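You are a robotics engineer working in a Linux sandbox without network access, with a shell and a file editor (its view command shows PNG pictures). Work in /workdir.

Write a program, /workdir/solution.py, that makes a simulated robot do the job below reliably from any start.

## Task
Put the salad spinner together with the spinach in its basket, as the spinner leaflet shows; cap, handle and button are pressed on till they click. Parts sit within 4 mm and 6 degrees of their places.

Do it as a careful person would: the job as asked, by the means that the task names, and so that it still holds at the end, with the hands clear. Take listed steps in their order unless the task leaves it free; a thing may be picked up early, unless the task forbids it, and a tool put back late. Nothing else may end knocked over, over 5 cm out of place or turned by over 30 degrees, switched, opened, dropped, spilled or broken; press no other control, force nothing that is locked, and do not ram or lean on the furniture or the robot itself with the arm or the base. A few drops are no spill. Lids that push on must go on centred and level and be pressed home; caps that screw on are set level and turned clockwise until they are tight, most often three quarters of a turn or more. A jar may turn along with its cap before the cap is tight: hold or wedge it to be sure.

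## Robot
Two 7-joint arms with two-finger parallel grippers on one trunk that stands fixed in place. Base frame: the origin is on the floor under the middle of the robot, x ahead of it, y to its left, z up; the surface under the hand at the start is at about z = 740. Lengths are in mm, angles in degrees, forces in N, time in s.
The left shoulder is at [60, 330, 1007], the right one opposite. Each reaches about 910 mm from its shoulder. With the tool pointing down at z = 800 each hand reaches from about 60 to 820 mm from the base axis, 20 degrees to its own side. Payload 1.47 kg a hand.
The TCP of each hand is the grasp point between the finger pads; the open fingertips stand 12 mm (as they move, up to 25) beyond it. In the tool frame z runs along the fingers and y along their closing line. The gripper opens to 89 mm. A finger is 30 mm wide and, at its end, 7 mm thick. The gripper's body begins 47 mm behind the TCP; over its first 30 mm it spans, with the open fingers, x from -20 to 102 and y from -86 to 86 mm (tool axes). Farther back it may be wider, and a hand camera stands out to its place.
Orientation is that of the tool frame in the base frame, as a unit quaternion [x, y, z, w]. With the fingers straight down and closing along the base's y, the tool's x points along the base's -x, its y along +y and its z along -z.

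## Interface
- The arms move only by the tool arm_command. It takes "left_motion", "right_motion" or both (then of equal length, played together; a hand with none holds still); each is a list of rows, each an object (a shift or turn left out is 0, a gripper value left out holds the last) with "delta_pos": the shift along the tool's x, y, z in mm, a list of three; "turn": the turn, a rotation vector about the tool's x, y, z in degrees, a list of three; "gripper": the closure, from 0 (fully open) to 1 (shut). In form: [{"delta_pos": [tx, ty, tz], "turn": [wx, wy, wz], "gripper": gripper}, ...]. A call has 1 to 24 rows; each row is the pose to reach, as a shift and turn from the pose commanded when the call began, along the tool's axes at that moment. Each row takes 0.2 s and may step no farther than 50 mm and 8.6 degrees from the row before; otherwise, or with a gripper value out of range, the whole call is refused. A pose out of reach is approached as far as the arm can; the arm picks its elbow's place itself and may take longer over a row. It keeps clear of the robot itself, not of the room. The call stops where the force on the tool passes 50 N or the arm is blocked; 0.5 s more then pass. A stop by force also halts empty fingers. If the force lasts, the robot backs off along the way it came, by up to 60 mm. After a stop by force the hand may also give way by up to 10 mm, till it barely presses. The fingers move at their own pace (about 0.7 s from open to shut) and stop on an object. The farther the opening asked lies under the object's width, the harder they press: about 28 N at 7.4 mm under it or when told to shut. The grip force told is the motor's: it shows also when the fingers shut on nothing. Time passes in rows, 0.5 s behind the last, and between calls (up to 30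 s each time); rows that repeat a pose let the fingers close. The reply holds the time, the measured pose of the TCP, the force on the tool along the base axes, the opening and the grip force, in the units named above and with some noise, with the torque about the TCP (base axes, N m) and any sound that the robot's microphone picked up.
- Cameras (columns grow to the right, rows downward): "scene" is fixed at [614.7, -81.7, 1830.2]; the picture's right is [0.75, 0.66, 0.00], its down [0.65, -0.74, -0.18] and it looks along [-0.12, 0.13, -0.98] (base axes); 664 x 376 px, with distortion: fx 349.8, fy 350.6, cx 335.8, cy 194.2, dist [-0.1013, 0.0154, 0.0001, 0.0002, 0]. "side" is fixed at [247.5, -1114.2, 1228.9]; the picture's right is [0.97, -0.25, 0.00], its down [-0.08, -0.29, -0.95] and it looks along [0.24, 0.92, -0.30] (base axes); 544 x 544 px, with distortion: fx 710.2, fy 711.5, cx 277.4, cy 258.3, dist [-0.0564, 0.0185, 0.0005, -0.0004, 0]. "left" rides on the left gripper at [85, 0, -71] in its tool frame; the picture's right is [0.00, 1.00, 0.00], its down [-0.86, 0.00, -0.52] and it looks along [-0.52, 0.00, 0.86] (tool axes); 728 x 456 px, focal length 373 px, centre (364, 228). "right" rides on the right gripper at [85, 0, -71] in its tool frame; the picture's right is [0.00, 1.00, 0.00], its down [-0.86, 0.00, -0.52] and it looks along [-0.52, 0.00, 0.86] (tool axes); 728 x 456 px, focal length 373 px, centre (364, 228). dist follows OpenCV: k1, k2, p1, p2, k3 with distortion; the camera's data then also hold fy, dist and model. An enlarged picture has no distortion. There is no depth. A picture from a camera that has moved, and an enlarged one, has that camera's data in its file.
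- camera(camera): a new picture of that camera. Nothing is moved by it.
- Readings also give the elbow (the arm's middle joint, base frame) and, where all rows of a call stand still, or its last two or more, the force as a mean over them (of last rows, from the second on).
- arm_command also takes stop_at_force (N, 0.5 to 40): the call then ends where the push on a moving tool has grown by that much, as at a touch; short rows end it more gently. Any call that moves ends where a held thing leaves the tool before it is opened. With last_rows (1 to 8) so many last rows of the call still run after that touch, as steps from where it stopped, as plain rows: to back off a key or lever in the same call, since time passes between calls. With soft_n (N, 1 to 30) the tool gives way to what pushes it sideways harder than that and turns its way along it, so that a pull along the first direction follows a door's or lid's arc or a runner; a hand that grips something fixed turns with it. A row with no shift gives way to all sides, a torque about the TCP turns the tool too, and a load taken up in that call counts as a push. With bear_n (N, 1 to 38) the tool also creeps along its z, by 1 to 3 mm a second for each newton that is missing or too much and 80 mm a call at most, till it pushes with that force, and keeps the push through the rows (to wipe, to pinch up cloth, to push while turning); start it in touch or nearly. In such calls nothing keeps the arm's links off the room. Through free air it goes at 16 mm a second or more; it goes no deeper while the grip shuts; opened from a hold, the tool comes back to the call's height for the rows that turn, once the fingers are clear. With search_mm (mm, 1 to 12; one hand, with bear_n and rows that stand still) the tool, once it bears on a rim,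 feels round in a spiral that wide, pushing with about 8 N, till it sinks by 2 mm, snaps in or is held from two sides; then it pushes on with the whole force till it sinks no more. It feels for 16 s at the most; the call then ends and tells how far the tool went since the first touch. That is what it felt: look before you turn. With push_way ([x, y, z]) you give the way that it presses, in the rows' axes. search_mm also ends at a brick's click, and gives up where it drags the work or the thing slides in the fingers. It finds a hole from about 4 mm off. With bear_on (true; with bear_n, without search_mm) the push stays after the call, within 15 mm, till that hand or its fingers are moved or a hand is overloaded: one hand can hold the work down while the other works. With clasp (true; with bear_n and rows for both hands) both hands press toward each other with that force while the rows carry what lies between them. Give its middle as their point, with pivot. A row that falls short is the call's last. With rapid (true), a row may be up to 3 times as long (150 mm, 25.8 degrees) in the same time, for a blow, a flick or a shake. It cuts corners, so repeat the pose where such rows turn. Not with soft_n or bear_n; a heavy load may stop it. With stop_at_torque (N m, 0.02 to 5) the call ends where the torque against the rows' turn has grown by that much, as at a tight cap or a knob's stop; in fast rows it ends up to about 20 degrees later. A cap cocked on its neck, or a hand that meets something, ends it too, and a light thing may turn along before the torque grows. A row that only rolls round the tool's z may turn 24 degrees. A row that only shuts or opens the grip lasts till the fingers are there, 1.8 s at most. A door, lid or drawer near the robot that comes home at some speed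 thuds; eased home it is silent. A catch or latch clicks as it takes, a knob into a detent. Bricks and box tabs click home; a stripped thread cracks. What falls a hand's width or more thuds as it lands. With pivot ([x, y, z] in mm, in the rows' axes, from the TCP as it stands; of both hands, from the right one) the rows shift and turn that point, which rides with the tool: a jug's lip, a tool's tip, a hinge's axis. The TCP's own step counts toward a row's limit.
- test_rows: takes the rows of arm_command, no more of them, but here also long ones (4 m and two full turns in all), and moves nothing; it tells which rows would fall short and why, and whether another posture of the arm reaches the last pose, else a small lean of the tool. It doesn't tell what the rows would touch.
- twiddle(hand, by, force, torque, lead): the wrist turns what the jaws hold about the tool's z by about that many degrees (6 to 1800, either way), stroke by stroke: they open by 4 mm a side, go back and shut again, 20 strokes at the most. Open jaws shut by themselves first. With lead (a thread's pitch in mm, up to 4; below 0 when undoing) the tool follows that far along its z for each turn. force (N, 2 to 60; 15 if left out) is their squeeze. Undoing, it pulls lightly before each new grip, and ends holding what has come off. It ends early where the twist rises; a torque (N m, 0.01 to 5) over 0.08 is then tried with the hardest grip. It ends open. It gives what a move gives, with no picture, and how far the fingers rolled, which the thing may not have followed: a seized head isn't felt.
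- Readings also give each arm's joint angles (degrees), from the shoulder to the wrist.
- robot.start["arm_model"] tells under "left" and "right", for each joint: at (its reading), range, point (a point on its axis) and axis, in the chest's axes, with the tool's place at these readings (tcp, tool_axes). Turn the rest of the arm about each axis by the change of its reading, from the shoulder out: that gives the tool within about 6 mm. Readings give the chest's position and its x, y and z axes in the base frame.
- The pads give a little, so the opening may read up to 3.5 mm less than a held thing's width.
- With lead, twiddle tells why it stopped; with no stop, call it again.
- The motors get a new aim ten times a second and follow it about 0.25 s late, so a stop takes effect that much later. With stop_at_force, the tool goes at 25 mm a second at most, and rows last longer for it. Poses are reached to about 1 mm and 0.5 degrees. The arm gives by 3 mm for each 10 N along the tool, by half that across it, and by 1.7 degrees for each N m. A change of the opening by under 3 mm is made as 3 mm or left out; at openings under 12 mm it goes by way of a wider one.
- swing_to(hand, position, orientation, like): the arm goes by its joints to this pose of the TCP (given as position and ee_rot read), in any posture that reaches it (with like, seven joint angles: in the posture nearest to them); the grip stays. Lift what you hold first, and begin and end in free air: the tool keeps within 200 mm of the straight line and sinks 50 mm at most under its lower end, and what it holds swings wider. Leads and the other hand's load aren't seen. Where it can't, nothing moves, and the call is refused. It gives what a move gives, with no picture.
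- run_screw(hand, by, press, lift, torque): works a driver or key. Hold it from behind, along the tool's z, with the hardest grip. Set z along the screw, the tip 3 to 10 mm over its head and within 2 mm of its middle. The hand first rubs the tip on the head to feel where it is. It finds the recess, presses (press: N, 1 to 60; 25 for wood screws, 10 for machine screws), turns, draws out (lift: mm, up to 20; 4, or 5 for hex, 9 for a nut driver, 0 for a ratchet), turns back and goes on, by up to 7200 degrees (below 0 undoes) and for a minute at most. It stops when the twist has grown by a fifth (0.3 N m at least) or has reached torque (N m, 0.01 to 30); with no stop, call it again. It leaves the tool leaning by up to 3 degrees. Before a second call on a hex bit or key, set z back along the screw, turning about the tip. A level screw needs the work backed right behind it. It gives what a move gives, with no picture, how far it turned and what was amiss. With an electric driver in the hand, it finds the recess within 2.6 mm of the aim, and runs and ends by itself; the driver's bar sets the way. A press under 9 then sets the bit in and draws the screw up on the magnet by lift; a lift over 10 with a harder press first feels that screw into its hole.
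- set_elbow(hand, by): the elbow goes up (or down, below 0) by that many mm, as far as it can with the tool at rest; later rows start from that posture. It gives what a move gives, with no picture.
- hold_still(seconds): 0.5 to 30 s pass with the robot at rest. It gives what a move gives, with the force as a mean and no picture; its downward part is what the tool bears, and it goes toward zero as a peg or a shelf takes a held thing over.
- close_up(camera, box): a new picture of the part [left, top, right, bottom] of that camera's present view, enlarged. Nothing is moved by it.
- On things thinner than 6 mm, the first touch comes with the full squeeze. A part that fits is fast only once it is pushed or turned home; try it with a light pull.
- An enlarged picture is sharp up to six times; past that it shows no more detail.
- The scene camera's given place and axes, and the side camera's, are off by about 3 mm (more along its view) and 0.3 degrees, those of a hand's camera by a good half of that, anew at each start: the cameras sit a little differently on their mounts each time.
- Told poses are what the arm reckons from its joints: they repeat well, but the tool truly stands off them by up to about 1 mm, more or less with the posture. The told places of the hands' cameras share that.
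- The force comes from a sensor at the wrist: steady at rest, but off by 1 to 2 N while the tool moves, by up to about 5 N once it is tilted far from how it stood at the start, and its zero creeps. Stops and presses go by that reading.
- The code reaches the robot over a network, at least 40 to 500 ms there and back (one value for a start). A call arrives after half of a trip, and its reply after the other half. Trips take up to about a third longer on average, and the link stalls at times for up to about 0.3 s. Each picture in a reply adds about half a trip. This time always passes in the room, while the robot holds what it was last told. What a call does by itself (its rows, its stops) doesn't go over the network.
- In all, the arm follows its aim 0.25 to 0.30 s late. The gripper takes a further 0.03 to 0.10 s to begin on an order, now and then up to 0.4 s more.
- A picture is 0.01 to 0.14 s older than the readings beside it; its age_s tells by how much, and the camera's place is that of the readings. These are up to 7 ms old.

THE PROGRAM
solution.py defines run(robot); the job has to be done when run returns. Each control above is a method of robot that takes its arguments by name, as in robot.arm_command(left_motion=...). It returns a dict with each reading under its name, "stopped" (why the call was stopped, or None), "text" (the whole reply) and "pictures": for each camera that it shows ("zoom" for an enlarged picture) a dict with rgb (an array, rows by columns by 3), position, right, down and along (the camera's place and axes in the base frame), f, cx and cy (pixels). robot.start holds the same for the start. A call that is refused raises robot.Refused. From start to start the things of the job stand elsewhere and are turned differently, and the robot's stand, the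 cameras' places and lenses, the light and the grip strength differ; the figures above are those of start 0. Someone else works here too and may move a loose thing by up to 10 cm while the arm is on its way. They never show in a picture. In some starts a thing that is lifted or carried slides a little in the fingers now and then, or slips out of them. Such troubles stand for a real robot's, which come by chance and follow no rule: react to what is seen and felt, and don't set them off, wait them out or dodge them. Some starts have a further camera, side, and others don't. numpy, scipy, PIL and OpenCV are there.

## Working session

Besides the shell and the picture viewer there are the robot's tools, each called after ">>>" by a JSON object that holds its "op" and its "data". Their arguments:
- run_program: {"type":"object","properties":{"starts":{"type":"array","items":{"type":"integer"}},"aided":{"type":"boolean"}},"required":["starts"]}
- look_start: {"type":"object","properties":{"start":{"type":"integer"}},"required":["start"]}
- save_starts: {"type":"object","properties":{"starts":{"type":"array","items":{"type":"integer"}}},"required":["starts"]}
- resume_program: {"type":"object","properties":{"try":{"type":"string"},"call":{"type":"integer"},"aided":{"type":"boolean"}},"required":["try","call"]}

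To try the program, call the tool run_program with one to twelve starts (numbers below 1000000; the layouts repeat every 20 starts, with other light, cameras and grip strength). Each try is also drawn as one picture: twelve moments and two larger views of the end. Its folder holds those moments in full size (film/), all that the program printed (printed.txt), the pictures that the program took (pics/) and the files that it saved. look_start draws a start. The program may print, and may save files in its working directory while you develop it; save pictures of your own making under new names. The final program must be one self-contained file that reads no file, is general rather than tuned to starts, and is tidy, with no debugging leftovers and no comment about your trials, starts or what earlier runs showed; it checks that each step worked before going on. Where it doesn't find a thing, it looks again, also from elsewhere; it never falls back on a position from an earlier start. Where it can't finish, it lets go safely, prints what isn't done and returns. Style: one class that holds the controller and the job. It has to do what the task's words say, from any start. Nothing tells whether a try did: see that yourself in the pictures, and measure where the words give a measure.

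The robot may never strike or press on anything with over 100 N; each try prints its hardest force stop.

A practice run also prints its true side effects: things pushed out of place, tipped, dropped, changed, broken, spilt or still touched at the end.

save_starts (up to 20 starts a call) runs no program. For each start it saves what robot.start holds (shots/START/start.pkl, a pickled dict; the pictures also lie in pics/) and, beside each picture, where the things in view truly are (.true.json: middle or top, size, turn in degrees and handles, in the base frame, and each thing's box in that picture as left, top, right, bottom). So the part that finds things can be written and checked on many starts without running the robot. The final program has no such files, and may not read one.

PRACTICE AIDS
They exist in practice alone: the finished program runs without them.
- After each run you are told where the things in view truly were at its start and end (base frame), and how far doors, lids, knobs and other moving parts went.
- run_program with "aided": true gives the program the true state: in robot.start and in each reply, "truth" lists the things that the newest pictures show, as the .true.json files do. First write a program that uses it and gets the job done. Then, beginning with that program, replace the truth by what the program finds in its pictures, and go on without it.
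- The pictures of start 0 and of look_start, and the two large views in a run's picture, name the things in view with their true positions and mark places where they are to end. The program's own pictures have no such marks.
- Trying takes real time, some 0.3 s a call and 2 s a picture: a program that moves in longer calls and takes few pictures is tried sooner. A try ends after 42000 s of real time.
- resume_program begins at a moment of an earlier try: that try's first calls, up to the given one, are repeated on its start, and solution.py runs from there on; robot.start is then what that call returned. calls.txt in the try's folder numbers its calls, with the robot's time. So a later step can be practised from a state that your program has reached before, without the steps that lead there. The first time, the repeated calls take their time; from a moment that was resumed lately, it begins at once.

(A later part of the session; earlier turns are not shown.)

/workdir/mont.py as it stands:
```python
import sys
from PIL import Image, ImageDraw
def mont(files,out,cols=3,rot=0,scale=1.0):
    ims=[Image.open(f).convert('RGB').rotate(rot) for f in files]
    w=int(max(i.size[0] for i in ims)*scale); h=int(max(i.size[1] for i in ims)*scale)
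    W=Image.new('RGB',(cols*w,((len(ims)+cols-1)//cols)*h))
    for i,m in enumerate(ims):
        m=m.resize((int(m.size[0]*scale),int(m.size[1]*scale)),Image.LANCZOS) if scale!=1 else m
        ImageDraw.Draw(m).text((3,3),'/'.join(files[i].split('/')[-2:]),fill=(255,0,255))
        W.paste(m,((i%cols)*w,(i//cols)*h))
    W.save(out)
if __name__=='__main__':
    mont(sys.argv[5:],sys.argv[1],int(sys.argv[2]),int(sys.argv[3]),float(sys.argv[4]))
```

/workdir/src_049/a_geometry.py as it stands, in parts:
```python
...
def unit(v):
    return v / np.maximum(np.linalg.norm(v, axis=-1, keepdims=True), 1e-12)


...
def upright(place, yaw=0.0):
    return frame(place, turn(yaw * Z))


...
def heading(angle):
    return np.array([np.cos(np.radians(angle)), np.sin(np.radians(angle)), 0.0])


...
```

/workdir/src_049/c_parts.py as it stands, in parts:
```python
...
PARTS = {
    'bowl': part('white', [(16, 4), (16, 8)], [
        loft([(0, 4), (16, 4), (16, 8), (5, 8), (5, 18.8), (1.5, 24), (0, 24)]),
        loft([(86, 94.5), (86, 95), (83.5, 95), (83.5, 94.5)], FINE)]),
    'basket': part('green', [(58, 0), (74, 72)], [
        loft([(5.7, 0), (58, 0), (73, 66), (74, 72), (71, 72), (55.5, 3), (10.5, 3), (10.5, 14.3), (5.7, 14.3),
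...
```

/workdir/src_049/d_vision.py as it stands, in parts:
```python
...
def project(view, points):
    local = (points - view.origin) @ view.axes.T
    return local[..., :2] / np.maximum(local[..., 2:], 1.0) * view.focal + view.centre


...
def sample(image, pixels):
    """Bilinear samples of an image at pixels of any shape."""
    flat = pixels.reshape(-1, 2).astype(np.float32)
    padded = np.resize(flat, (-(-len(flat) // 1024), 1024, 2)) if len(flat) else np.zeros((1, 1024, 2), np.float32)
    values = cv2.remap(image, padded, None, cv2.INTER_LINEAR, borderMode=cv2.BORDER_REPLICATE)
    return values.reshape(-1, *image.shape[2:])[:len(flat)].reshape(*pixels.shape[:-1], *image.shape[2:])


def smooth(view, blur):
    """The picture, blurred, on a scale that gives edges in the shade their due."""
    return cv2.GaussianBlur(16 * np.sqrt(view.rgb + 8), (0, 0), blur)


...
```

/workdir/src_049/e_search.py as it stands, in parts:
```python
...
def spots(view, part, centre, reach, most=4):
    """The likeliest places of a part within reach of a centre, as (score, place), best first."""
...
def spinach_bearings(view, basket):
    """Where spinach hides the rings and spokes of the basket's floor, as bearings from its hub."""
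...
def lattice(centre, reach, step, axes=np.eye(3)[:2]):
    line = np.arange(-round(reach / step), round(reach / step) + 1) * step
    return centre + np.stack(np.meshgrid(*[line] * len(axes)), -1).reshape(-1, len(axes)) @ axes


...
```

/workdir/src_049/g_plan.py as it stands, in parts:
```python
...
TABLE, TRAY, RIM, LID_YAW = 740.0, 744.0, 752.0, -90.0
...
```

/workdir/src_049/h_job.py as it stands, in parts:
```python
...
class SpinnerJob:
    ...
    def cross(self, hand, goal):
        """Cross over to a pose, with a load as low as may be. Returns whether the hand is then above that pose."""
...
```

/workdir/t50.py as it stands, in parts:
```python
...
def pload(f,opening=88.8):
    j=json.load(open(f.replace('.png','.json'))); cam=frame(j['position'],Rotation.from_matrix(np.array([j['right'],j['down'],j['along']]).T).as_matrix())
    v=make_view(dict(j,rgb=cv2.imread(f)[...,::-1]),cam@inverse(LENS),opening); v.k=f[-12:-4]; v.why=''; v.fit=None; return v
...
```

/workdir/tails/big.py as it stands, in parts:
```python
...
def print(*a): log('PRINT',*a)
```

View /workdir/v.png

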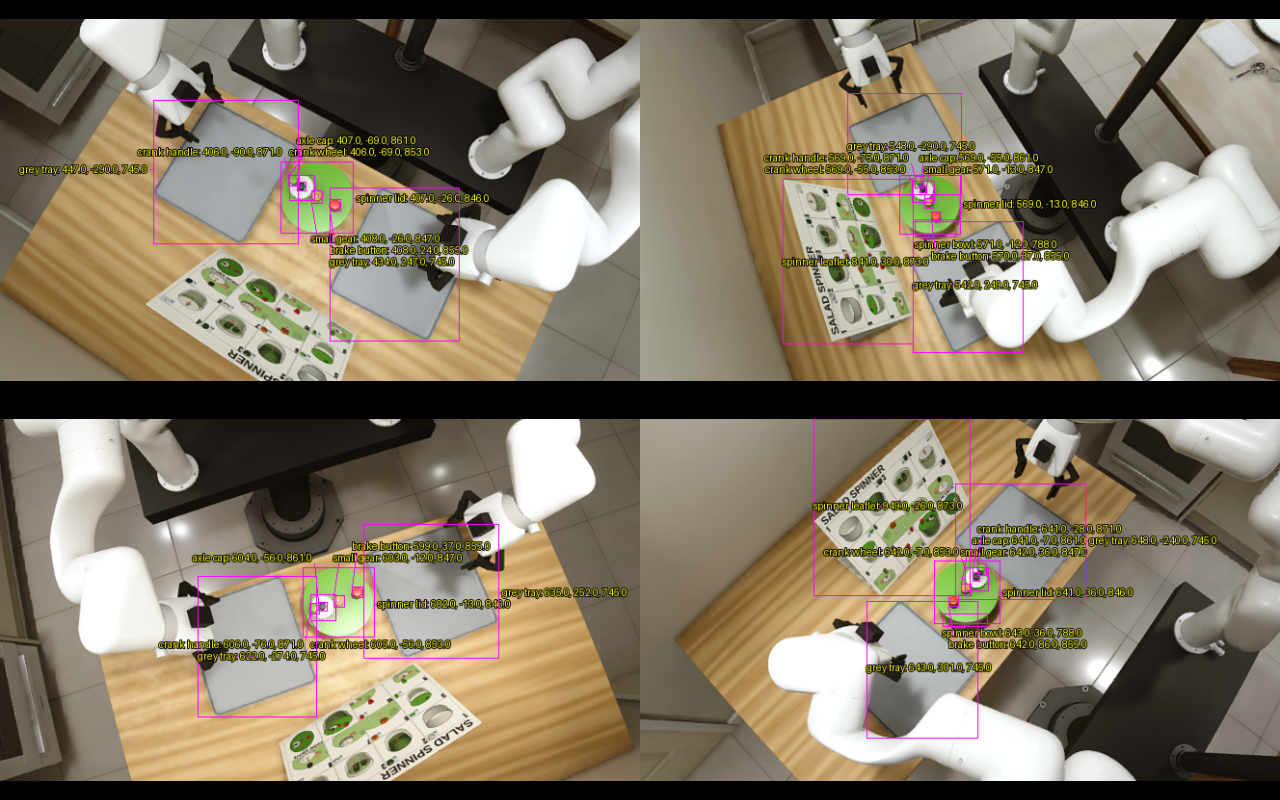

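>>> {"op": "run_program", "data": {"starts": [602,603,604,606,608,613,616,617,618,619]}}

```text
start 602: the program ran to its end; ended at 715 s after 433 calls; force stops 0; side effects: none; picture: runs/050_start602/film.png
truly, at the start (base frame, mm): spinner bowl middle [498.0, 76.0, 788.0], turned 101.0 degrees; spinner basket middle [564.0, 298.0, 780.0], turned -90.0 degrees; bunch of fresh spinach middle [680.0, 473.0, 760.0], turned -104.0 degrees; bunch of fresh spinach middle [547.0, 424.0, 764.0], turned 104.0 degrees; bunch of fresh spinach middle [442.0, 260.0, 764.0], turned 158.0 degrees; drive disc middle [430.0, 402.0, 765.0], turned -90.0 degrees; spinner lid middle [551.0, -148.0, 760.0], turned -90.0 degrees; small gear middle [494.0, -296.0, 752.0], turned -99.0 degrees; crank wheel middle [381.0, -141.0, 757.0], turned 79.0 degrees; axle cap middle [542.0, -271.0, 751.0], turned -23.0 degrees; crank handle middle [359.0, -228.0, 755.0], turned 93.0 degrees; brake button middle [417.0, -257.0, 759.0], turned -34.0 degrees; grey tray middle [498.0, -190.0, 745.0], turned -90.0 degrees; grey tray middle [498.0, 350.0, 745.0], turned -90.0 degrees
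truly, at the end (base frame, mm): spinner bowl middle [498.0, 76.0, 788.0], turned 101.0 degrees; spinner basket middle [498.0, 76.0, 784.0], turned -90.0 degrees; bunch of fresh spinach middle [472.0, 91.0, 771.0], turned -142.0 degrees; bunch of fresh spinach middle [498.0, 45.0, 771.0], turned 59.0 degrees; bunch of fresh spinach middle [524.0, 95.0, 771.0], turned 142.0 degrees; drive disc middle [498.0, 76.0, 835.0], turned -89.0 degrees; spinner lid middle [497.0, 74.0, 846.0], turned -91.0 degrees; small gear middle [498.0, 75.0, 847.0], turned -89.0 degrees; crank wheel middle [497.0, 32.0, 853.0], turned -91.0 degrees; axle cap middle [497.0, 32.0, 861.0], turned 6.0 degrees; crank handle middle [496.0, 11.0, 871.0], turned 97.0 degrees; brake button middle [498.0, 124.0, 855.0], turned 138.0 degrees; grey tray middle [498.0, 350.0, 745.0], turned -90.0 degrees; grey tray middle [500.0, -183.0, 745.0], turned -87.0 degrees; spinner leaflet middle [782.0, 34.0, 873.0], turned -92.0 degrees
Trying again: the basket is no longer where it was.
Trying again: the tray's rim is caught with the handle.
Trying again: the handle has slipped out of the fingers.
Trying again: the button does not go onto its seat.
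The salad spinner is together.

start 603: the program ran to its end; ended at 435 s after 218 calls; force stops 0; side effects: none; picture: runs/050_start603/film.png
truly, at the start (base frame, mm): spinner bowl middle [620.0, 25.0, 788.0], turned -95.0 degrees; spinner basket middle [651.0, 256.0, 780.0], turned -85.0 degrees; bunch of fresh spinach middle [681.0, 406.0, 764.0], turned -85.0 degrees; bunch of fresh spinach middle [615.0, 381.0, 764.0], turned -25.0 degrees; bunch of fresh spinach middle [528.0, 210.0, 764.0], turned 118.0 degrees; drive disc middle [509.0, 349.0, 765.0], turned -85.0 degrees; spinner lid middle [651.0, -198.0, 760.0], turned -90.0 degrees; small gear middle [587.0, -338.0, 752.0], turned -128.0 degrees; crank wheel middle [491.0, -133.0, 757.0], turned -120.0 degrees; axle cap middle [633.0, -340.0, 751.0], turned -90.0 degrees; crank handle middle [532.0, -249.0, 755.0], turned -153.0 degrees; brake button middle [681.0, -348.0, 759.0], turned 99.0 degrees; grey tray middle [598.0, -240.0, 745.0], turned -90.0 degrees; grey tray middle [581.0, 303.0, 745.0], turned -85.0 degrees
truly, at the end (base frame, mm): spinner bowl middle [620.0, 25.0, 788.0], turned -95.0 degrees; spinner basket middle [620.0, 24.0, 784.0], turned -84.0 degrees; bunch of fresh spinach middle [625.0, 59.0, 771.0], turned -132.0 degrees; bunch of fresh spinach middle [658.0, 36.0, 771.0], turned -48.0 degrees; bunch of fresh spinach middle [622.0, -9.0, 771.0], turned 105.0 degrees; drive disc middle [509.0, 349.0, 765.0], turned -85.0 degrees; spinner lid middle [651.0, -198.0, 760.0], turned -90.0 degrees; small gear middle [587.0, -338.0, 752.0], turned -128.0 degrees; crank wheel middle [491.0, -133.0, 757.0], turned -120.0 degrees; axle cap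 middle [633.0, -340.0, 751.0], turned -90.0 degrees; crank handle middle [532.0, -249.0, 755.0], turned -153.0 degrees; brake button middle [681.0, -348.0, 759.0], turned 99.0 degrees; grey tray middle [598.0, -240.0, 745.0], turned -90.0 degrees; grey tray middle [581.0, 303.0, 745.0], turned -85.0 degrees; spinner leaflet middle [888.0, 134.0, 873.0], turned -84.0 degrees
Trying again: the spinach has slipped out of the fingers.
Trying again: the spinach is not seen on its seat.
Trying again: something is in the way of the left hand.
Trying again: something is in the way of the left hand.
Trying again: the left arm cannot reach its goal.
Trying again: the left arm cannot reach its goal.
Trying again: the left arm cannot reach its goal.
Trying again: the left arm cannot reach its goal.
Trying again: the left arm cannot reach its goal.
Trying again: the left arm cannot reach its goal.
Trying again: the left arm cannot reach its goal.
Stopped because the left arm cannot reach its goal. Not yet in place: spinach, disc, lid, gear, wheel, cap, handle, button

start 604: the program ran to its end; ended at 662 s after 374 calls; force stops 0; side effects: none; picture: runs/050_start604/film.png
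truly, at the start (base frame, mm): spinner bowl middle [642.0, -23.0, 788.0], turned -89.0 degrees; spinner basket middle [695.0, 193.0, 780.0], turned -93.0 degrees; bunch of fresh spinach middle [745.0, 337.0, 764.0], turned -93.0 degrees; bunch of fresh spinach middle [676.0, 321.0, 764.0], turned -33.0 degrees; bunch of fresh spinach middle [579.0, 181.0, 764.0], turned 79.0 degrees; drive disc middle [567.0, 304.0, 765.0], turned -93.0 degrees; spinner lid middle [701.0, -248.0, 760.0], turned -90.0 degrees; small gear middle [654.0, -413.0, 752.0], turned 164.0 degrees; crank wheel middle [533.0, -196.0, 757.0], turned -132.0 degrees; axle cap middle [628.0, -367.0, 751.0], turned -75.0 degrees; crank handle middle [537.0, -271.0, 755.0], turned 84.0 degrees; brake button middle [578.0, -403.0, 759.0], turned 87.0 degrees; grey tray middle [648.0, -290.0, 745.0], turned -90.0 degrees
truly, at the end (base frame, mm): spinner bowl middle [643.0, -22.0, 788.0], turned -89.0 degrees; spinner basket middle [643.0, -23.0, 784.0], turned -95.0 degrees; bunch of fresh spinach middle [615.0, -9.0, 771.0], turned -124.0 degrees; bunch of fresh spinach middle [670.0, -4.0, 771.0], turned -64.0 degrees; bunch of fresh spinach middle [643.0, -52.0, 771.0], turned 65.0 degrees; drive disc middle [643.0, -22.0, 835.0], turned -91.0 degrees; spinner lid middle [641.0, -22.0, 846.0], turned -91.0 degrees; small gear middle [643.0, -22.0, 847.0], turned 179.0 degrees; crank wheel middle [641.0, -64.0, 853.0], turned -89.0 degrees; axle cap middle [641.0, -65.0, 861.0], turned -30.0 degrees; crank handle middle [642.0, -85.0, 871.0], turned 139.0 degrees; brake button middle [642.0, 28.0, 855.0], turned 87.0 degrees; grey tray middle [648.0, -290.0, 745.0], turned -90.0 degrees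; grey tray middle [632.0, 248.0, 745.0], turned -93.0 degrees; spinner leaflet middle [951.0, 52.0, 873.0], turned -86.0 degrees
The salad spinner is together.

start 606: the program ran to its end; ended at 693 s after 392 calls; force stops 0; side effects: none; picture: runs/050_start606/film.png
truly, at the start (base frame, mm): spinner bowl middle [494.0, -16.0, 788.0], turned -108.0 degrees; spinner basket middle [614.0, 198.0, 780.0], turned -90.0 degrees; bunch of fresh spinach middle [656.0, 345.0, 764.0], turned -90.0 degrees; bunch of fresh spinach middle [588.0, 325.0, 764.0], turned -30.0 degrees; bunch of fresh spinach middle [442.0, 137.0, 764.0], turned -141.0 degrees; drive disc middle [480.0, 302.0, 765.0], turned -90.0 degrees; spinner lid middle [601.0, -248.0, 760.0], turned -90.0 degrees; small gear middle [545.0, -418.0, 752.0], turned 115.0 degrees; crank wheel middle [466.0, -207.0, 757.0], turned -169.0 degrees; axle cap middle [489.0, -330.0, 751.0], turned -13.0 degrees; crank handle middle [434.0, -328.0, 755.0], turned -163.0 degrees; brake button middle [488.0, -378.0, 759.0], turned 105.0 degrees; grey tray middle [548.0, 250.0, 745.0], turned -90.0 degrees; grey tray middle [548.0, -290.0, 745.0], turned -90.0 degrees
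truly, at the end (base frame, mm): spinner bowl middle [494.0, -16.0, 788.0], turned -108.0 degrees; spinner basket middle [494.0, -17.0, 784.0], turned -90.0 degrees; bunch of fresh spinach middle [477.0, 13.0, 771.0], turned -127.0 degrees; bunch of fresh spinach middle [522.0, 2.0, 771.0], turned -60.0 degrees; bunch of fresh spinach middle [494.0, -49.0, 771.0], turned -159.0 degrees; drive disc middle [495.0, -17.0, 835.0], turned -89.0 degrees; spinner lid middle [494.0, -18.0, 846.0], turned -91.0 degrees; small gear middle [495.0, -17.0, 847.0], turned 91.0 degrees; crank wheel middle [492.0, -60.0, 853.0], turned -90.0 degrees; axle cap middle [493.0, -60.0, 861.0], turned 16.0 degrees; crank handle middle [492.0, -81.0, 871.0], turned 141.0 degrees; brake button middle [495.0, 32.0, 855.0], turned 104.0 degrees; grey tray middle [548.0, 250.0, 745.0], turned -90.0 degrees; grey tray middle [548.0, -290.0, 745.0], turned -90.0 degrees; spinner leaflet middle [817.0, 67.0, 873.0], turned -91.0 degrees
Trying again: the spinach has slipped out of the fingers.
Trying again: the spinach is no longer where it was.
Trying again: the spinach has slipped out of the fingers.
The salad spinner is together.

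start 608: the program ran to its end; ended at 716 s after 378 calls; force stops 0; side effects: none; picture: runs/050_start608/film.png
truly, at the start (base frame, mm): spinner bowl middle [565.0, 113.0, 788.0], turned -89.0 degrees; spinner basket middle [614.0, 348.0, 780.0], turned -90.0 degrees; bunch of fresh spinach middle [674.0, 520.0, 764.0], turned -17.0 degrees; bunch of fresh spinach middle [588.0, 475.0, 764.0], turned -30.0 degrees; bunch of fresh spinach middle [468.0, 330.0, 764.0], turned -77.0 degrees; drive disc middle [480.0, 452.0, 765.0], turned -90.0 degrees; spinner lid middle [597.0, -103.0, 760.0], turned -89.0 degrees; small gear middle [635.0, -220.0, 752.0], turned -57.0 degrees; crank wheel middle [451.0, -37.0, 757.0], turned 68.0 degrees; axle cap middle [547.0, -261.0, 751.0], turned -24.0 degrees; crank handle middle [464.0, -139.0, 755.0], turned 133.0 degrees; brake button middle [451.0, -276.0, 759.0], turned 58.0 degrees; grey tray middle [548.0, 400.0, 745.0], turned -90.0 degrees; grey tray middle [544.0, -146.0, 745.0], turned -89.0 degrees
truly, at the end (base frame, mm): spinner bowl middle [565.0, 113.0, 788.0], turned -89.0 degrees; spinner basket middle [566.0, 113.0, 784.0], turned -90.0 degrees; bunch of fresh spinach middle [535.0, 123.0, 771.0], turned -59.0 degrees; bunch of fresh spinach middle [591.0, 135.0, 771.0], turned -59.0 degrees; bunch of fresh spinach middle [566.0, 81.0, 771.0], turned -105.0 degrees; drive disc middle [567.0, 113.0, 835.0], turned -91.0 degrees; spinner lid middle [566.0, 112.0, 846.0], turned -90.0 degrees; small gear middle [567.0, 114.0, 847.0], turned -91.0 degrees; crank wheel middle [566.0, 69.0, 853.0], turned -90.0 degrees; axle cap middle [566.0, 70.0, 861.0], turned 5.0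 degrees; crank handle middle [566.0, 49.0, 871.0], turned 144.0 degrees; brake button middle [566.0, 162.0, 855.0], turned 44.0 degrees; grey tray middle [544.0, -146.0, 745.0], turned -89.0 degrees; grey tray middle [548.0, 400.0, 745.0], turned -90.0 degrees; spinner leaflet middle [818.0, 94.0, 873.0], turned -91.0 degrees
The salad spinner is together.

start 613: the program ran to its end; ended at 666 s after 371 calls; force stops 0; side effects: none; picture: runs/050_start613/film.png
truly, at the start (base frame, mm): spinner bowl middle [632.0, 31.0, 788.0], turned 168.0 degrees; spinner basket middle [648.0, 253.0, 780.0], turned -88.0 degrees; bunch of fresh spinach middle [695.0, 365.0, 764.0], turned 98.0 degrees; bunch of fresh spinach middle [618.0, 379.0, 764.0], turned -28.0 degrees; bunch of fresh spinach middle [488.0, 210.0, 764.0], turned 32.0 degrees; drive disc middle [511.0, 353.0, 765.0], turned -88.0 degrees; spinner lid middle [651.0, -198.0, 760.0], turned -90.0 degrees; small gear middle [703.0, -340.0, 752.0], turned -90.0 degrees; crank wheel middle [498.0, -160.0, 757.0], turned -50.0 degrees; axle cap middle [658.0, -319.0, 751.0], turned -128.0 degrees; crank handle middle [532.0, -249.0, 755.0], turned -161.0 degrees; brake button middle [591.0, -319.0, 759.0], turned 108.0 degrees; grey tray middle [598.0, -240.0, 745.0], turned -90.0 degrees; grey tray middle [580.0, 303.0, 745.0], turned -88.0 degrees
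truly, at the end (base frame, mm): spinner bowl middle [632.0, 31.0, 788.0], turned 168.0 degrees; spinner basket middle [632.0, 30.0, 784.0], turned -88.0 degrees; bunch of fresh spinach middle [604.0, 46.0, 771.0], turned 69.0 degrees; bunch of fresh spinach middle [660.0, 46.0, 771.0], turned -59.0 degrees; bunch of fresh spinach middle [629.0, -4.0, 771.0], turned 18.0 degrees; drive disc middle [632.0, 29.0, 835.0], turned -89.0 degrees; spinner lid middle [632.0, 30.0, 846.0], turned -91.0 degrees; small gear middle [632.0, 30.0, 847.0], turned -89.0 degrees; crank wheel middle [631.0, -13.0, 853.0], turned -91.0 degrees; axle cap middle [631.0, -12.0, 861.0], turned -114.0 degrees; crank handle middle [631.0, -33.0, 871.0], turned 159.0 degrees; brake button middle [632.0, 80.0, 855.0], turned 108.0 degrees; grey tray middle [598.0, -240.0, 745.0], turned -90.0 degrees; grey tray middle [580.0, 303.0, 745.0], turned -88.0 degrees; spinner leaflet middle [886.0, -26.0, 873.0], turned -84.0 degrees
The salad spinner is together.

start 616: the program ran to its end; ended at 618 s after 389 calls; force stops 0; side effects: none; picture: runs/050_start616/film.png
truly, at the start (base frame, mm): spinner bowl middle [461.0, 37.0, 788.0], turned 8.0 degrees; spinner basket middle [505.0, 251.0, 780.0], turned -89.0 degrees; bunch of fresh spinach middle [488.0, 378.0, 764.0], turned 2.0 degrees; bunch of fresh spinach middle [621.0, 413.0, 760.0], turned -136.0 degrees; bunch of fresh spinach middle [379.0, 215.0, 764.0], turned 13.0 degrees; drive disc middle [369.0, 352.0, 765.0], turned -89.0 degrees; spinner lid middle [501.0, -198.0, 760.0], turned -90.0 degrees; small gear middle [472.0, -334.0, 752.0], turned -102.0 degrees; crank wheel middle [359.0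, -151.0, 757.0], turned 139.0 degrees; axle cap middle [373.0, -329.0, 751.0], turned 175.0 degrees; crank handle middle [383.0, -233.0, 755.0], turned 59.0 degrees; brake button middle [429.0, -361.0, 759.0], turned -116.0 degrees; grey tray middle [448.0, -240.0, 745.0], turned -90.0 degrees; grey tray middle [438.0, 301.0, 745.0], turned -89.0 degrees; spinner leaflet middle [746.0, 50.0, 873.0], turned -93.0 degrees
truly, at the end (base frame, mm): spinner bowl middle [461.0, 38.0, 788.0], turned 8.0 degrees; spinner basket middle [461.0, 39.0, 784.0], turned -87.0 degrees; bunch of fresh spinach middle [462.0, 8.0, 771.0], turned -26.0 degrees; bunch of fresh spinach middle [438.0, 57.0, 771.0], turned 179.0 degrees; bunch of fresh spinach middle [488.0, 59.0, 771.0], turned -2.0 degrees; drive disc middle [461.0, 38.0, 835.0], turned -89.0 degrees; spinner lid middle [461.0, 36.0, 846.0], turned -91.0 degrees; small gear middle [461.0, 38.0, 847.0], turned -89.0 degrees; crank wheel middle [459.0, -6.0, 853.0], turned -92.0 degrees; axle cap middle [460.0, -6.0, 861.0], turned -142.0 degrees; crank handle middle [458.0, -26.0, 871.0], turned 137.0 degrees; brake button middle [462.0, 86.0, 855.0], turned -87.0 degrees; grey tray middle [449.0, -240.0, 745.0], turned -90.0 degrees; grey tray middle [438.0, 301.0, 745.0], turned -89.0 degrees; spinner leaflet middle [746.0, 50.0, 873.0], turned -93.0 degrees
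Trying again: the spinach is no longer where it was.
The salad spinner is together.

start 617: the program ran to its end; ended at 800 s after 440 calls; force stops 0; side effects: none; picture: runs/050_start617/film.png
truly, at the start (base frame, mm): spinner bowl middle [429.0, 81.0, 788.0], turned -75.0 degrees; spinner basket middle [564.0, 298.0, 780.0], turned -90.0 degrees; bunch of fresh spinach middle [675.0, 489.0, 760.0], turned -160.0 degrees; bunch of fresh spinach middle [577.0, 474.0, 764.0], turned -142.0 degrees; bunch of fresh spinach middle [403.0, 260.0, 764.0], turned 30.0 degrees; drive disc middle [430.0, 402.0, 765.0], turned -90.0 degrees; spinner lid middle [535.0, -152.0, 760.0], turned -91.0 degrees; small gear middle [584.0, -295.0, 752.0], turned -91.0 degrees; crank wheel middle [383.0, -112.0, 757.0], turned -51.0 degrees; axle cap middle [529.0, -273.0, 751.0], turned -122.0 degrees; crank handle middle [345.0, -187.0, 755.0], turned 66.0 degrees; brake button middle [458.0, -273.0, 759.0], turned -116.0 degrees; grey tray middle [498.0, 350.0, 745.0], turned -90.0 degrees; grey tray middle [481.0, -193.0, 745.0], turned -91.0 degrees
truly, at the end (base frame, mm): spinner bowl middle [430.0, 81.0, 788.0], turned -75.0 degrees; spinner basket middle [430.0, 81.0, 784.0], turned -91.0 degrees; bunch of fresh spinach middle [401.0, 94.0, 771.0], turned 167.0 degrees; bunch of fresh spinach middle [431.0, 50.0, 771.0], turned 160.0 degrees; bunch of fresh spinach middle [453.0, 103.0, 771.0], turned 15.0 degrees; drive disc middle [429.0, 81.0, 835.0], turned -90.0 degrees; spinner lid middle [428.0, 81.0, 846.0], turned -91.0 degrees; small gear middle [429.0, 80.0, 847.0], turned -90.0 degrees; crank wheel middle [426.0, 38.0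, 853.0], turned -92.0 degrees; axle cap middle [427.0, 38.0, 861.0], turned -77.0 degrees; crank handle middle [426.0, 18.0, 871.0], turned 124.0 degrees; brake button middle [429.0, 131.0, 855.0], turned -117.0 degrees; grey tray middle [481.0, -193.0, 745.0], turned -91.0 degrees; grey tray middle [498.0, 350.0, 745.0], turned -90.0 degrees
Trying again: the spinach is no longer where it was.
Trying again: the spinach has slipped out of the fingers.
Trying again: the disc has slipped out of the fingers.
Trying again: the disc has slipped out of the fingers.
The salad spinner is together.

start 618: the program ran to its end; ended at 777 s after 384 calls; force stops 0; side effects: none; picture: runs/050_start618/film.png
truly, at the start (base frame, mm): spinner bowl middle [609.0, -67.0, 788.0], turned 6.0 degrees; spinner basket middle [714.0, 148.0, 780.0], turned -90.0 degrees; bunch of fresh spinach middle [822.0, 353.0, 760.0], turned -165.0 degrees; bunch of fresh spinach middle [756.0, 292.0, 764.0], turned -69.0 degrees; bunch of fresh spinach middle [553.0, 110.0, 764.0], turned 30.0 degrees; drive disc middle [580.0, 252.0, 765.0], turned -90.0 degrees; spinner lid middle [701.0, -298.0, 760.0], turned -90.0 degrees; small gear middle [753.0, -440.0, 752.0], turned -90.0 degrees; crank wheel middle [528.0, -243.0, 757.0], turned -112.0 degrees; axle cap middle [639.0, -459.0, 751.0], turned -17.0 degrees; crank handle middle [522.0, -330.0, 755.0], turned 145.0 degrees; brake button middle [701.0, -426.0, 759.0], turned 49.0 degrees; grey tray middle [648.0, -340.0, 745.0], turned -90.0 degrees
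truly, at the end (base frame, mm): spinner bowl middle [609.0, -66.0, 788.0], turned 6.0 degrees; spinner basket middle [609.0, -66.0, 784.0], turned -90.0 degrees; bunch of fresh spinach middle [579.0, -40.0, 771.0], turned 149.0 degrees; bunch of fresh spinach middle [634.0, -48.0, 771.0], turned -98.0 degrees; bunch of fresh spinach middle [610.0, -97.0, 771.0], turned 14.0 degrees; drive disc middle [609.0, -66.0, 835.0], turned -90.0 degrees; spinner lid middle [607.0, -66.0, 846.0], turned -91.0 degrees; small gear middle [608.0, -67.0, 847.0], turned -90.0 degrees; crank wheel middle [606.0, -109.0, 853.0], turned -90.0 degrees; axle cap middle [607.0, -109.0, 861.0], turned 13.0 degrees; crank handle middle [606.0, -130.0, 871.0], turned 97.0 degrees; brake button middle [608.0, -16.0, 855.0], turned 49.0 degrees; grey tray middle [648.0, 200.0, 745.0], turned -90.0 degrees; grey tray middle [648.0, -340.0, 745.0], turned -90.0 degrees
The salad spinner is together.

start 619: the program ran to its end; ended at 595 s after 368 calls; force stops 0; side effects: none; picture: runs/050_start619/film.png
truly, at the start (base frame, mm): spinner bowl middle [427.0, 81.0, 788.0], turned -79.0 degrees; spinner basket middle [564.0, 298.0, 780.0], turned -90.0 degrees; bunch of fresh spinach middle [610.0, 417.0, 764.0], turned -105.0 degrees; bunch of fresh spinach middle [538.0, 425.0, 764.0], turned -30.0 degrees; bunch of fresh spinach middle [451.0, 253.0, 764.0], turned -104.0 degrees; drive disc middle [430.0, 402.0, 765.0], turned -90.0 degrees; spinner lid middle [551.0, -148.0, 760.0], turned -90.0 degrees; small gear middle [607.0, -277.0, 752.0], turned 7.0 degrees; crank wheel middle [403.0, -139.0, 757.0], turned 136.0 degrees; axle cap middle [477.0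, -279.0, 751.0], turned -1.0 degrees; crank handle middle [365.0, -261.0, 755.0], turned -179.0 degrees; brake button middle [554.0, -280.0, 759.0], turned 18.0 degrees; grey tray middle [498.0, -190.0, 745.0], turned -90.0 degrees; grey tray middle [498.0, 350.0, 745.0], turned -90.0 degrees; spinner leaflet middle [809.0, 96.0, 873.0], turned -96.0 degrees
truly, at the end (base frame, mm): spinner bowl middle [427.0, 81.0, 788.0], turned -79.0 degrees; spinner basket middle [428.0, 81.0, 784.0], turned -90.0 degrees; bunch of fresh spinach middle [453.0, 101.0, 771.0], turned -150.0 degrees; bunch of fresh spinach middle [401.0, 94.0, 771.0], turned -60.0 degrees; bunch of fresh spinach middle [429.0, 50.0, 771.0], turned -136.0 degrees; drive disc middle [428.0, 81.0, 835.0], turned -90.0 degrees; spinner lid middle [426.0, 80.0, 846.0], turned -91.0 degrees; small gear middle [428.0, 80.0, 847.0], turned 90.0 degrees; crank wheel middle [426.0, 38.0, 853.0], turned -91.0 degrees; axle cap middle [426.0, 38.0, 861.0], turned 43.0 degrees; crank handle middle [426.0, 18.0, 871.0], turned 110.0 degrees; brake button middle [427.0, 130.0, 855.0], turned 17.0 degrees; grey tray middle [498.0, -190.0, 745.0], turned -90.0 degrees; grey tray middle [498.0, 350.0, 745.0], turned -90.0 degrees
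The salad spinner is together.
```

```bash
cd /workdir; ls runs/050_start603/pics | grep png | sort -n | tr '\n' ' '; sed -n 60,218p runs/050_start603/calls.txt | awk '{printf "%s:%s:%s ",$1,$2,substr($4,1,3)}'; cat t50.py | head -30
```

```text
000_left.png 000_right.png 000_scene.png 000_side.png 004_left.png 008_right.png 009_zoom.png 010_zoom.png 011_zoom.png 013_zoom.png 014_zoom.png 015_zoom.png 016_zoom.png 018_zoom.png 019_zoom.png 020_zoom.png 022_zoom.png 023_zoom.png 027_zoom.png 030_left.png 031_zoom.png 036_zoom.png 048_zoom.png 049_zoom.png 063_zoom.png 065_left.png 067_zoom.png 072_zoom.png 084_zoom.png 097_zoom.png 099_left.png 100_zoom.png 105_zoom.png 117_zoom.png 128_zoom.png 131_left.png 132_zoom.png 136_zoom.png 148_zoom.png 153_zoom.png 155_left.png 156_zoom.png 161_zoom.png 171_zoom.png 182_zoom.png 183_zoom.png 185_zoom.png 187_left.png 189_left.png 193_right.png 194_zoom.png 197_left.png 198_zoom.png 206_left.png 207_zoom.png 60:121.3:arm 61:122.5:arm 62:123.8:arm 63:127.3:arm 64:129.5:arm 65:129.9:clo 66:131.3:arm 67:132.7:arm 68:135.2:arm 69:139.1:arm 70:140.4:arm 71:142.2:arm 72:143.8:arm 73:145.9:arm 74:147.4:arm 75:147.8:clo 76:151.2:arm 77:151.6:cam 78:152.2:clo 79:156.9:arm 80:158.4:arm 81:161.2:arm 82:161.6:clo 83:163.1:arm 84:167.3:arm 85:169.0:arm 86:170.6:arm 87:172.1:arm 88:173.2:arm 89:174.6:arm 90:178.8:arm 91:181.0:arm 92:181.4:clo 93:182.9:arm 94:184.2:arm 95:186.6:arm 96:190.5:arm 97:191.8:arm 98:193.6:arm 99:195.2:arm 100:198.1:arm 101:199.7:arm 102:200.1:clo 103:203.7:arm 104:204.1:cam 105:204.7:clo 106:209.0:arm 107:210.5:arm 108:213.3:arm 109:213.7:clo 110:215.2:arm 111:219.4:arm 112:221.1:arm 113:222.6:arm 114:224.2:arm 115:225.5:arm 116:226.8:arm 117:230.9:arm 118:232.8:hol 119:233.1:clo 120:235.1:arm 121:237.4:arm 122:238.9:arm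 123:239.3:clo 124:241.4:arm 125:241.8:cam 126:242.7:clo 127:247.3:arm 128:248.9:arm 129:251.6:arm 130:252.0:clo 131:253.6:arm 132:257.7:arm 133:259.2:arm 134:260.5:arm 135:261.9:arm 136:263.6:arm 137:266.8:arm 138:268.9:arm 139:269.3:clo 140:270.8:arm 141:272.1:arm 142:274.5:arm 143:278.2:arm 144:279.9:arm 145:282.1:arm 146:283.2:arm 147:285.5:arm 148:287.0:arm 149:287.4:clo 150:288.0:clo 151:289.6:arm 152:289.9:clo 153:291.8:arm 154:292.1:cam 155:295.0:arm 156:295.4:cam 157:300.0:arm 158:303.4:arm 159:303.8:cam 160:304.8:clo 161:308.4:arm 162:311.6:arm 163:312.0:cam 164:313.0:clo 165:316.1:arm 166:317.6:arm 167:320.4:arm 168:322.0:arm 169:323.9:arm 170:325.4:arm 171:325.8:cam 172:326.4:clo 173:329.6:arm 174:331.1:arm 175:333.4:arm 176:334.9:arm 177:336.9:arm 178:338.1:arm 179:342.4:arm 180:344.1:swi 181:347.6:arm 182:348.8:arm 183:350.0:arm 184:353.6:arm 185:354.7:swi 186:358.3:arm 187:360.7:arm 188:362.9:arm 189:367.1:arm 190:368.2:swi 191:372.8:arm 192:374.0:arm 193:375.3:arm 194:380.1:arm 195:381.4:swi 196:385.6:arm 197:386.8:arm 198:388.0:arm 199:391.9:arm 200:393.1:swi 201:397.0:arm 202:398.2:arm 203:399.6:arm 204:403.0:arm 205:404.4:swi 206:407.9:arm 207:409.2:arm 208:410.4:arm 209:413.7:arm 210:414.9:swi 211:417.9:arm 212:419.1:arm 213:420.3:arm 214:423.1:arm 215:424.3:swi 216:427.5:arm 217:432.9:arm 218:434.4:arm from rv import *
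import time
W=PARTS['wheel']
def pload(f,opening=88.8):
    j=json.load(open(f.replace('.png','.json'))); cam=frame(j['position'],Rotation.from_matrix(np.array([j['right'],j['down'],j['along']]).T).as_matrix())
    v=make_view(dict(j,rgb=cv2.imread(f)[...,::-1]),cam@inverse(LENS),opening); v.k=f[-12:-4]; v.why=''; v.fit=None; return v
def sides(v,pose,others=()):
    out=[]
    for p in (pose,pose@frame(13*Z,turn(180*X))):
        s=[agreement(v,W.key,q,[*others,(W.body,q)],blur=b)[0] for q in spun(p,range(0,360,12)) for b in (0.3,)]
        out.append(round(float(max(s)),2))
    return out
if __name__=='__main__':
    ims=[]
    for n,o in ((337,88.8),(338,88.8),(358,16),(395,68),(400,68),(323,16)):
        v=pload(f'runs/043_start507/pics/{n}_zoom.png',o); t=time.time()
        sp=spots(v,W,np.array([345,-190,TRAY]),40,most=1); place=sp[0][1]
        res=[measure(v,W,[upright(place)],lattice(np.zeros(3),4,1),[2,2,1,.3,.3,5],turn_known=False)]
        res+=[measure(v,W,g,lattice(np.zeros(3),7,1),[2,2,2,3,3,8],turn_known=False) for g in tumbled(W,place)]
        print(n,'spot %.2f'%sp[0][0],place[:2],[(round(float(s),2),round(lean(p)),round(p[2,3]),sides(v,p)) for p,s in res],round(time.time()-t,1))
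        for p,s in res[1:]: ims.append(show(v,[(W.shape,p)]))
    sheet(ims,'v.png',4,0.5)
```

View /workdir/runs/050_start603/film.png

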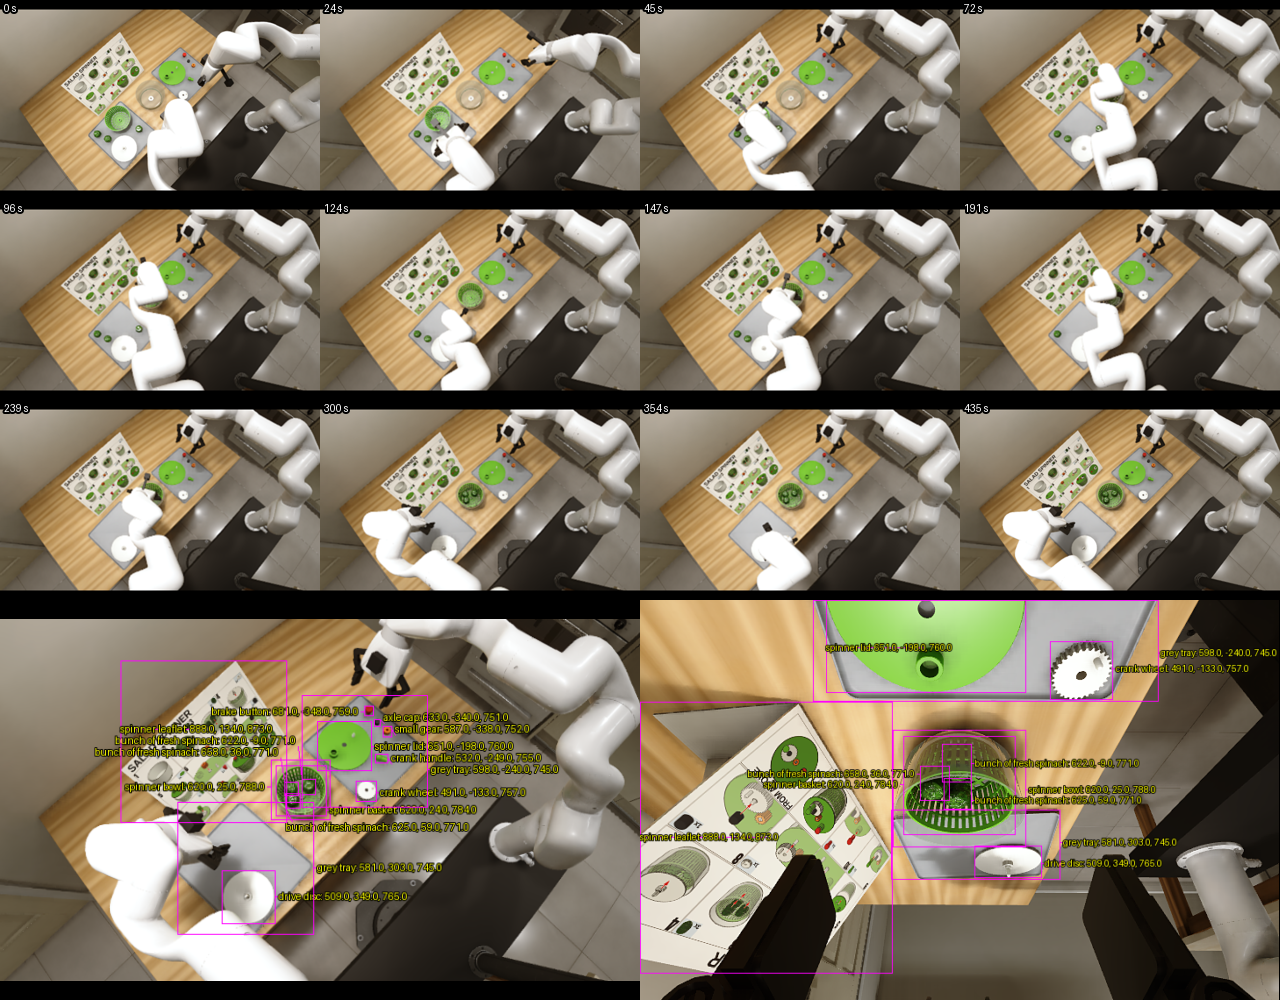

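```bash
cd /workdir && python3 mont.py v.png 4 0 0.5 runs/050_start603/pics/{097_zoom,128_zoom,148_zoom,153_zoom,171_zoom,182_zoom,183_zoom,185_zoom,187_left,194_zoom,197_left,198_zoom,206_left,207_zoom}.png
```

```text
(no output)
```

View /workdir/v.png

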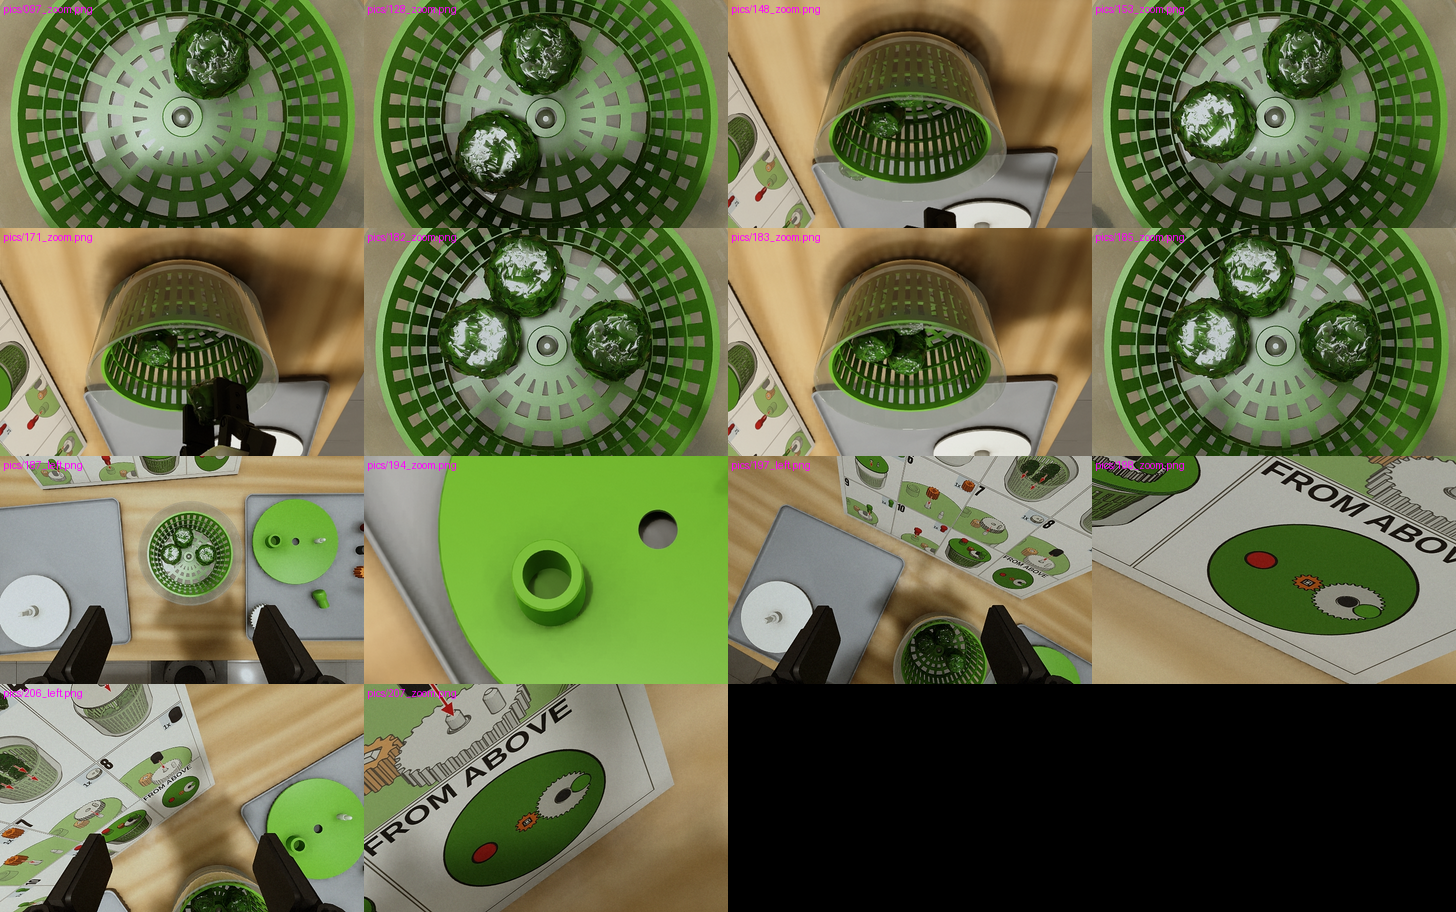

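```bash
cd /workdir && cat src/f_arm.py | sed -n 30,94p; cat > t53.py <<'E'
from t50 import *
import matplotlib
E
cat > t53.py <<'E'
from t50 import *
def order_curve(view,basket):
    patch, angles = lattice(np.zeros(3), 14, 0.6), np.arange(0, 360, 5)
    offsets = np.array([36 * heading(angle) + patch[np.linalg.norm(patch, axis=1) < 14] for angle in angles])
    points, outward, image = basket[:3, 3] + 3 * Z + offsets, unit(offsets), smooth(view, 1.0)[..., 2]
    a, b = (sample(image, project(view, points + 0.4 * way)) - sample(image, project(view, points - 0.4 * way))
            for way in (outward, np.cross(Z, outward)))
    order = (np.hypot(a, b) * np.cos(4 * np.arctan2(a, b))).sum(1) / (np.hypot(a, b).sum(1) + 1e-6)
    return ndimage.gaussian_filter1d(order, 3.5, mode='wrap')
if __name__=='__main__':
    b=upright([620,24.5,748])
    for n in ('097','128','153','182','185'):
        v=pload(f'runs/050_start603/pics/{n}_zoom.png'); print(n,spinach_bearings(v,b),(order_curve(v,b)[::2]*100).round().astype(int).tolist())
    for n in ('197','206'):
        v=pload(f'runs/050_start603/pics/{n}_left.png'); print(n,v.origin.round(),[(round(s,2),p[:2].round()) for s,p in spots(v,PARTS['spinach'],np.array([700,0,TRAY]),330,most=7)])
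E
python3 t53.py
```

```text
def hand_points(opening):
    """Points all over a hand's surface, in the tool frame."""
    points = []
    for low, high in hand_boxes(opening):
        counts = np.ceil((high - low) / (3 if high[2] > -20 else 7)).astype(int)
        index = np.indices(counts + 1).reshape(3, -1).T
        points.append((low + index / counts * (high - low))[((index == 0) | (index == counts)).any(1)])
    return np.vstack([half * [1, side, 1] for half in points for side in (1, -1)])


def posture(shoulder, place, along):
    """With the TCP at a place and the fingers along a direction: how far the arm is stretched, where the
    tool's x points when the last joint is in the middle of its range, and how far the wrist is bent."""
    line = place - WRIST * along - shoulder
    across = line - (line @ along) * along
    line = line - 76 * unit(across)
    stretch = np.linalg.norm(line)
    bend = np.degrees(np.arccos(np.clip((stretch ** 2 + 351 ** 2 - 298 ** 2) / (702 * stretch), -1, 1))) + 13
    forearm = turn(bend * unit(np.cross(Z, line))) @ unit(line)
    return stretch, unit(forearm - (forearm @ along) * along), np.degrees(np.arccos(forearm @ along))


def wrist_roll(shoulder, pose):
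    middle = posture(shoulder, pose[:3, 3], pose[:3, 2])[1]
    return np.degrees(np.arctan2(-middle @ pose[:3, 1], middle @ pose[:3, 0]))


def rolled(shoulder, place, along, roll):
    middle = posture(shoulder, place, along)[1]
    return frame(place, np.stack([middle, np.cross(along, middle), along], 1) @ turn(roll * Z))


def strain(shoulder, pose):
    """How awkward a pose is for an arm: 0 if it is easy, 100 or more if it is not to be had."""
    stretch, _, bend = posture(shoulder, pose[:3, 3], pose[:3, 2])
    return (np.interp(stretch, [150, 190, 590, 634, 640], [100, 0, 0, 5, 100])
            + np.interp(abs(wrist_roll(shoulder, pose)), [135, 162, 170], [0, 3, 100])
            + np.interp(bend, [6, 12, 22], [100, 10, 0]))


def gap(a, b):
    """Distance and angle between two poses."""
    return np.linalg.norm((b - a)[:3, 3]), np.linalg.norm(turn_of(inverse(a) @ b))


def between(a, b, share):
    return frame(a[:3, 3] + share * (b - a)[:3, 3], a[:3, :3] @ turn(share * turn_of(inverse(a) @ b)))


def ramped(poses, slope=2.0):
    """A level path, raised so that it never sinks and climbs no steeper than a slope."""
    places = np.array([pose[:3, 3] for pose in poses])
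    distances = np.linalg.norm(places[:, None, :2] - places[:, :2], axis=2)
    heights = np.maximum.accumulate((places[:, 2] - slope * distances).max(1))
    return [shifted(pose, (height - pose[2, 3]) * Z) for pose, height in zip(poses, heights)]


def in_steps(poses, shift, angle=7.5):
    """The path through some poses, cut into equal steps no longer than shift and angle."""
    length = np.cumsum([0] + [1e-6 + max(np.divide(gap(a, b), (shift, angle))) for a, b in zip(poses, poses[1:])])
    count = int(np.ceil(length[-1]))
    marks = np.interp(np.arange(1, count + 1) / count * length[-1], length, np.arange(len(poses)) * (1 - 1e-9))
    return [between(poses[int(m)], poses[int(m) + 1], m % 1) for m in marks]
097 [275] [57, 57, 56, 53, 49, 45, 40, 38, 38, 41, 46, 51, 56, 58, 59, 58, 55, 52, 49, 47, 46, 43, 37, 29, 19, 9, 2, -2, -2, 2, 10, 22, 34, 45, 52, 55]
128 [35, 275] [20, 10, 3, -1, -1, 1, 8, 20, 33, 45, 52, 54, 52, 47, 41, 37, 37, 38, 41, 43, 43, 41, 36, 29, 19, 9, 2, -1, -2, 2, 9, 19, 29, 36, 36, 30]
153 [40, 275] [16, 6, 0, -3, -4, -3, 1, 8, 18, 29, 40, 48, 53, 57, 58, 57, 56, 53, 51, 49, 47, 44, 38, 30, 20, 10, 3, -1, -1, 2, 9, 20, 30, 36, 35, 27]
182 [30, 275] [6, -1, -5, -6, -5, -4, -3, -3, -2, -1, 2, 7, 16, 25, 34, 41, 45, 47, 47, 46, 44, 41, 36, 28, 19, 11, 5, 2, 3, 7, 15, 24, 30, 31, 25, 16]
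185 [30, 275] [4, -3, -7, -8, -7, -5, -4, -3, -3, -2, 1, 7, 15, 25, 34, 41, 45, 47, 47, 46, 44, 41, 35, 28, 19, 10, 4, 0, 1, 6, 14, 23, 29, 29, 23, 14]
197 [ 732.  156. 1144.] [(np.float64(0.58), array([817., -21.])), (np.float64(0.48), array([828., -48.])), (np.float64(0.45), array([890., 320.])), (np.float64(0.39), array([824.,  47.])), (np.float64(0.38), array([815.,  95.])), (np.float64(0.33), array([783., 286.])), (np.float64(0.31), array([864., 235.]))]
206 [ 818.  -19. 1085.] [(np.float64(0.53), array([825.,  -9.])), (np.float64(0.46), array([820.,  70.])), (np.float64(0.36), array([826., -40.])), (np.float64(0.35), array([646.,  37.])), (np.float64(0.3), array([620., -22.])), (np.float64(0.29), array([ 659., -139.])), (np.float64(0.29), array([821., 100.]))]
```

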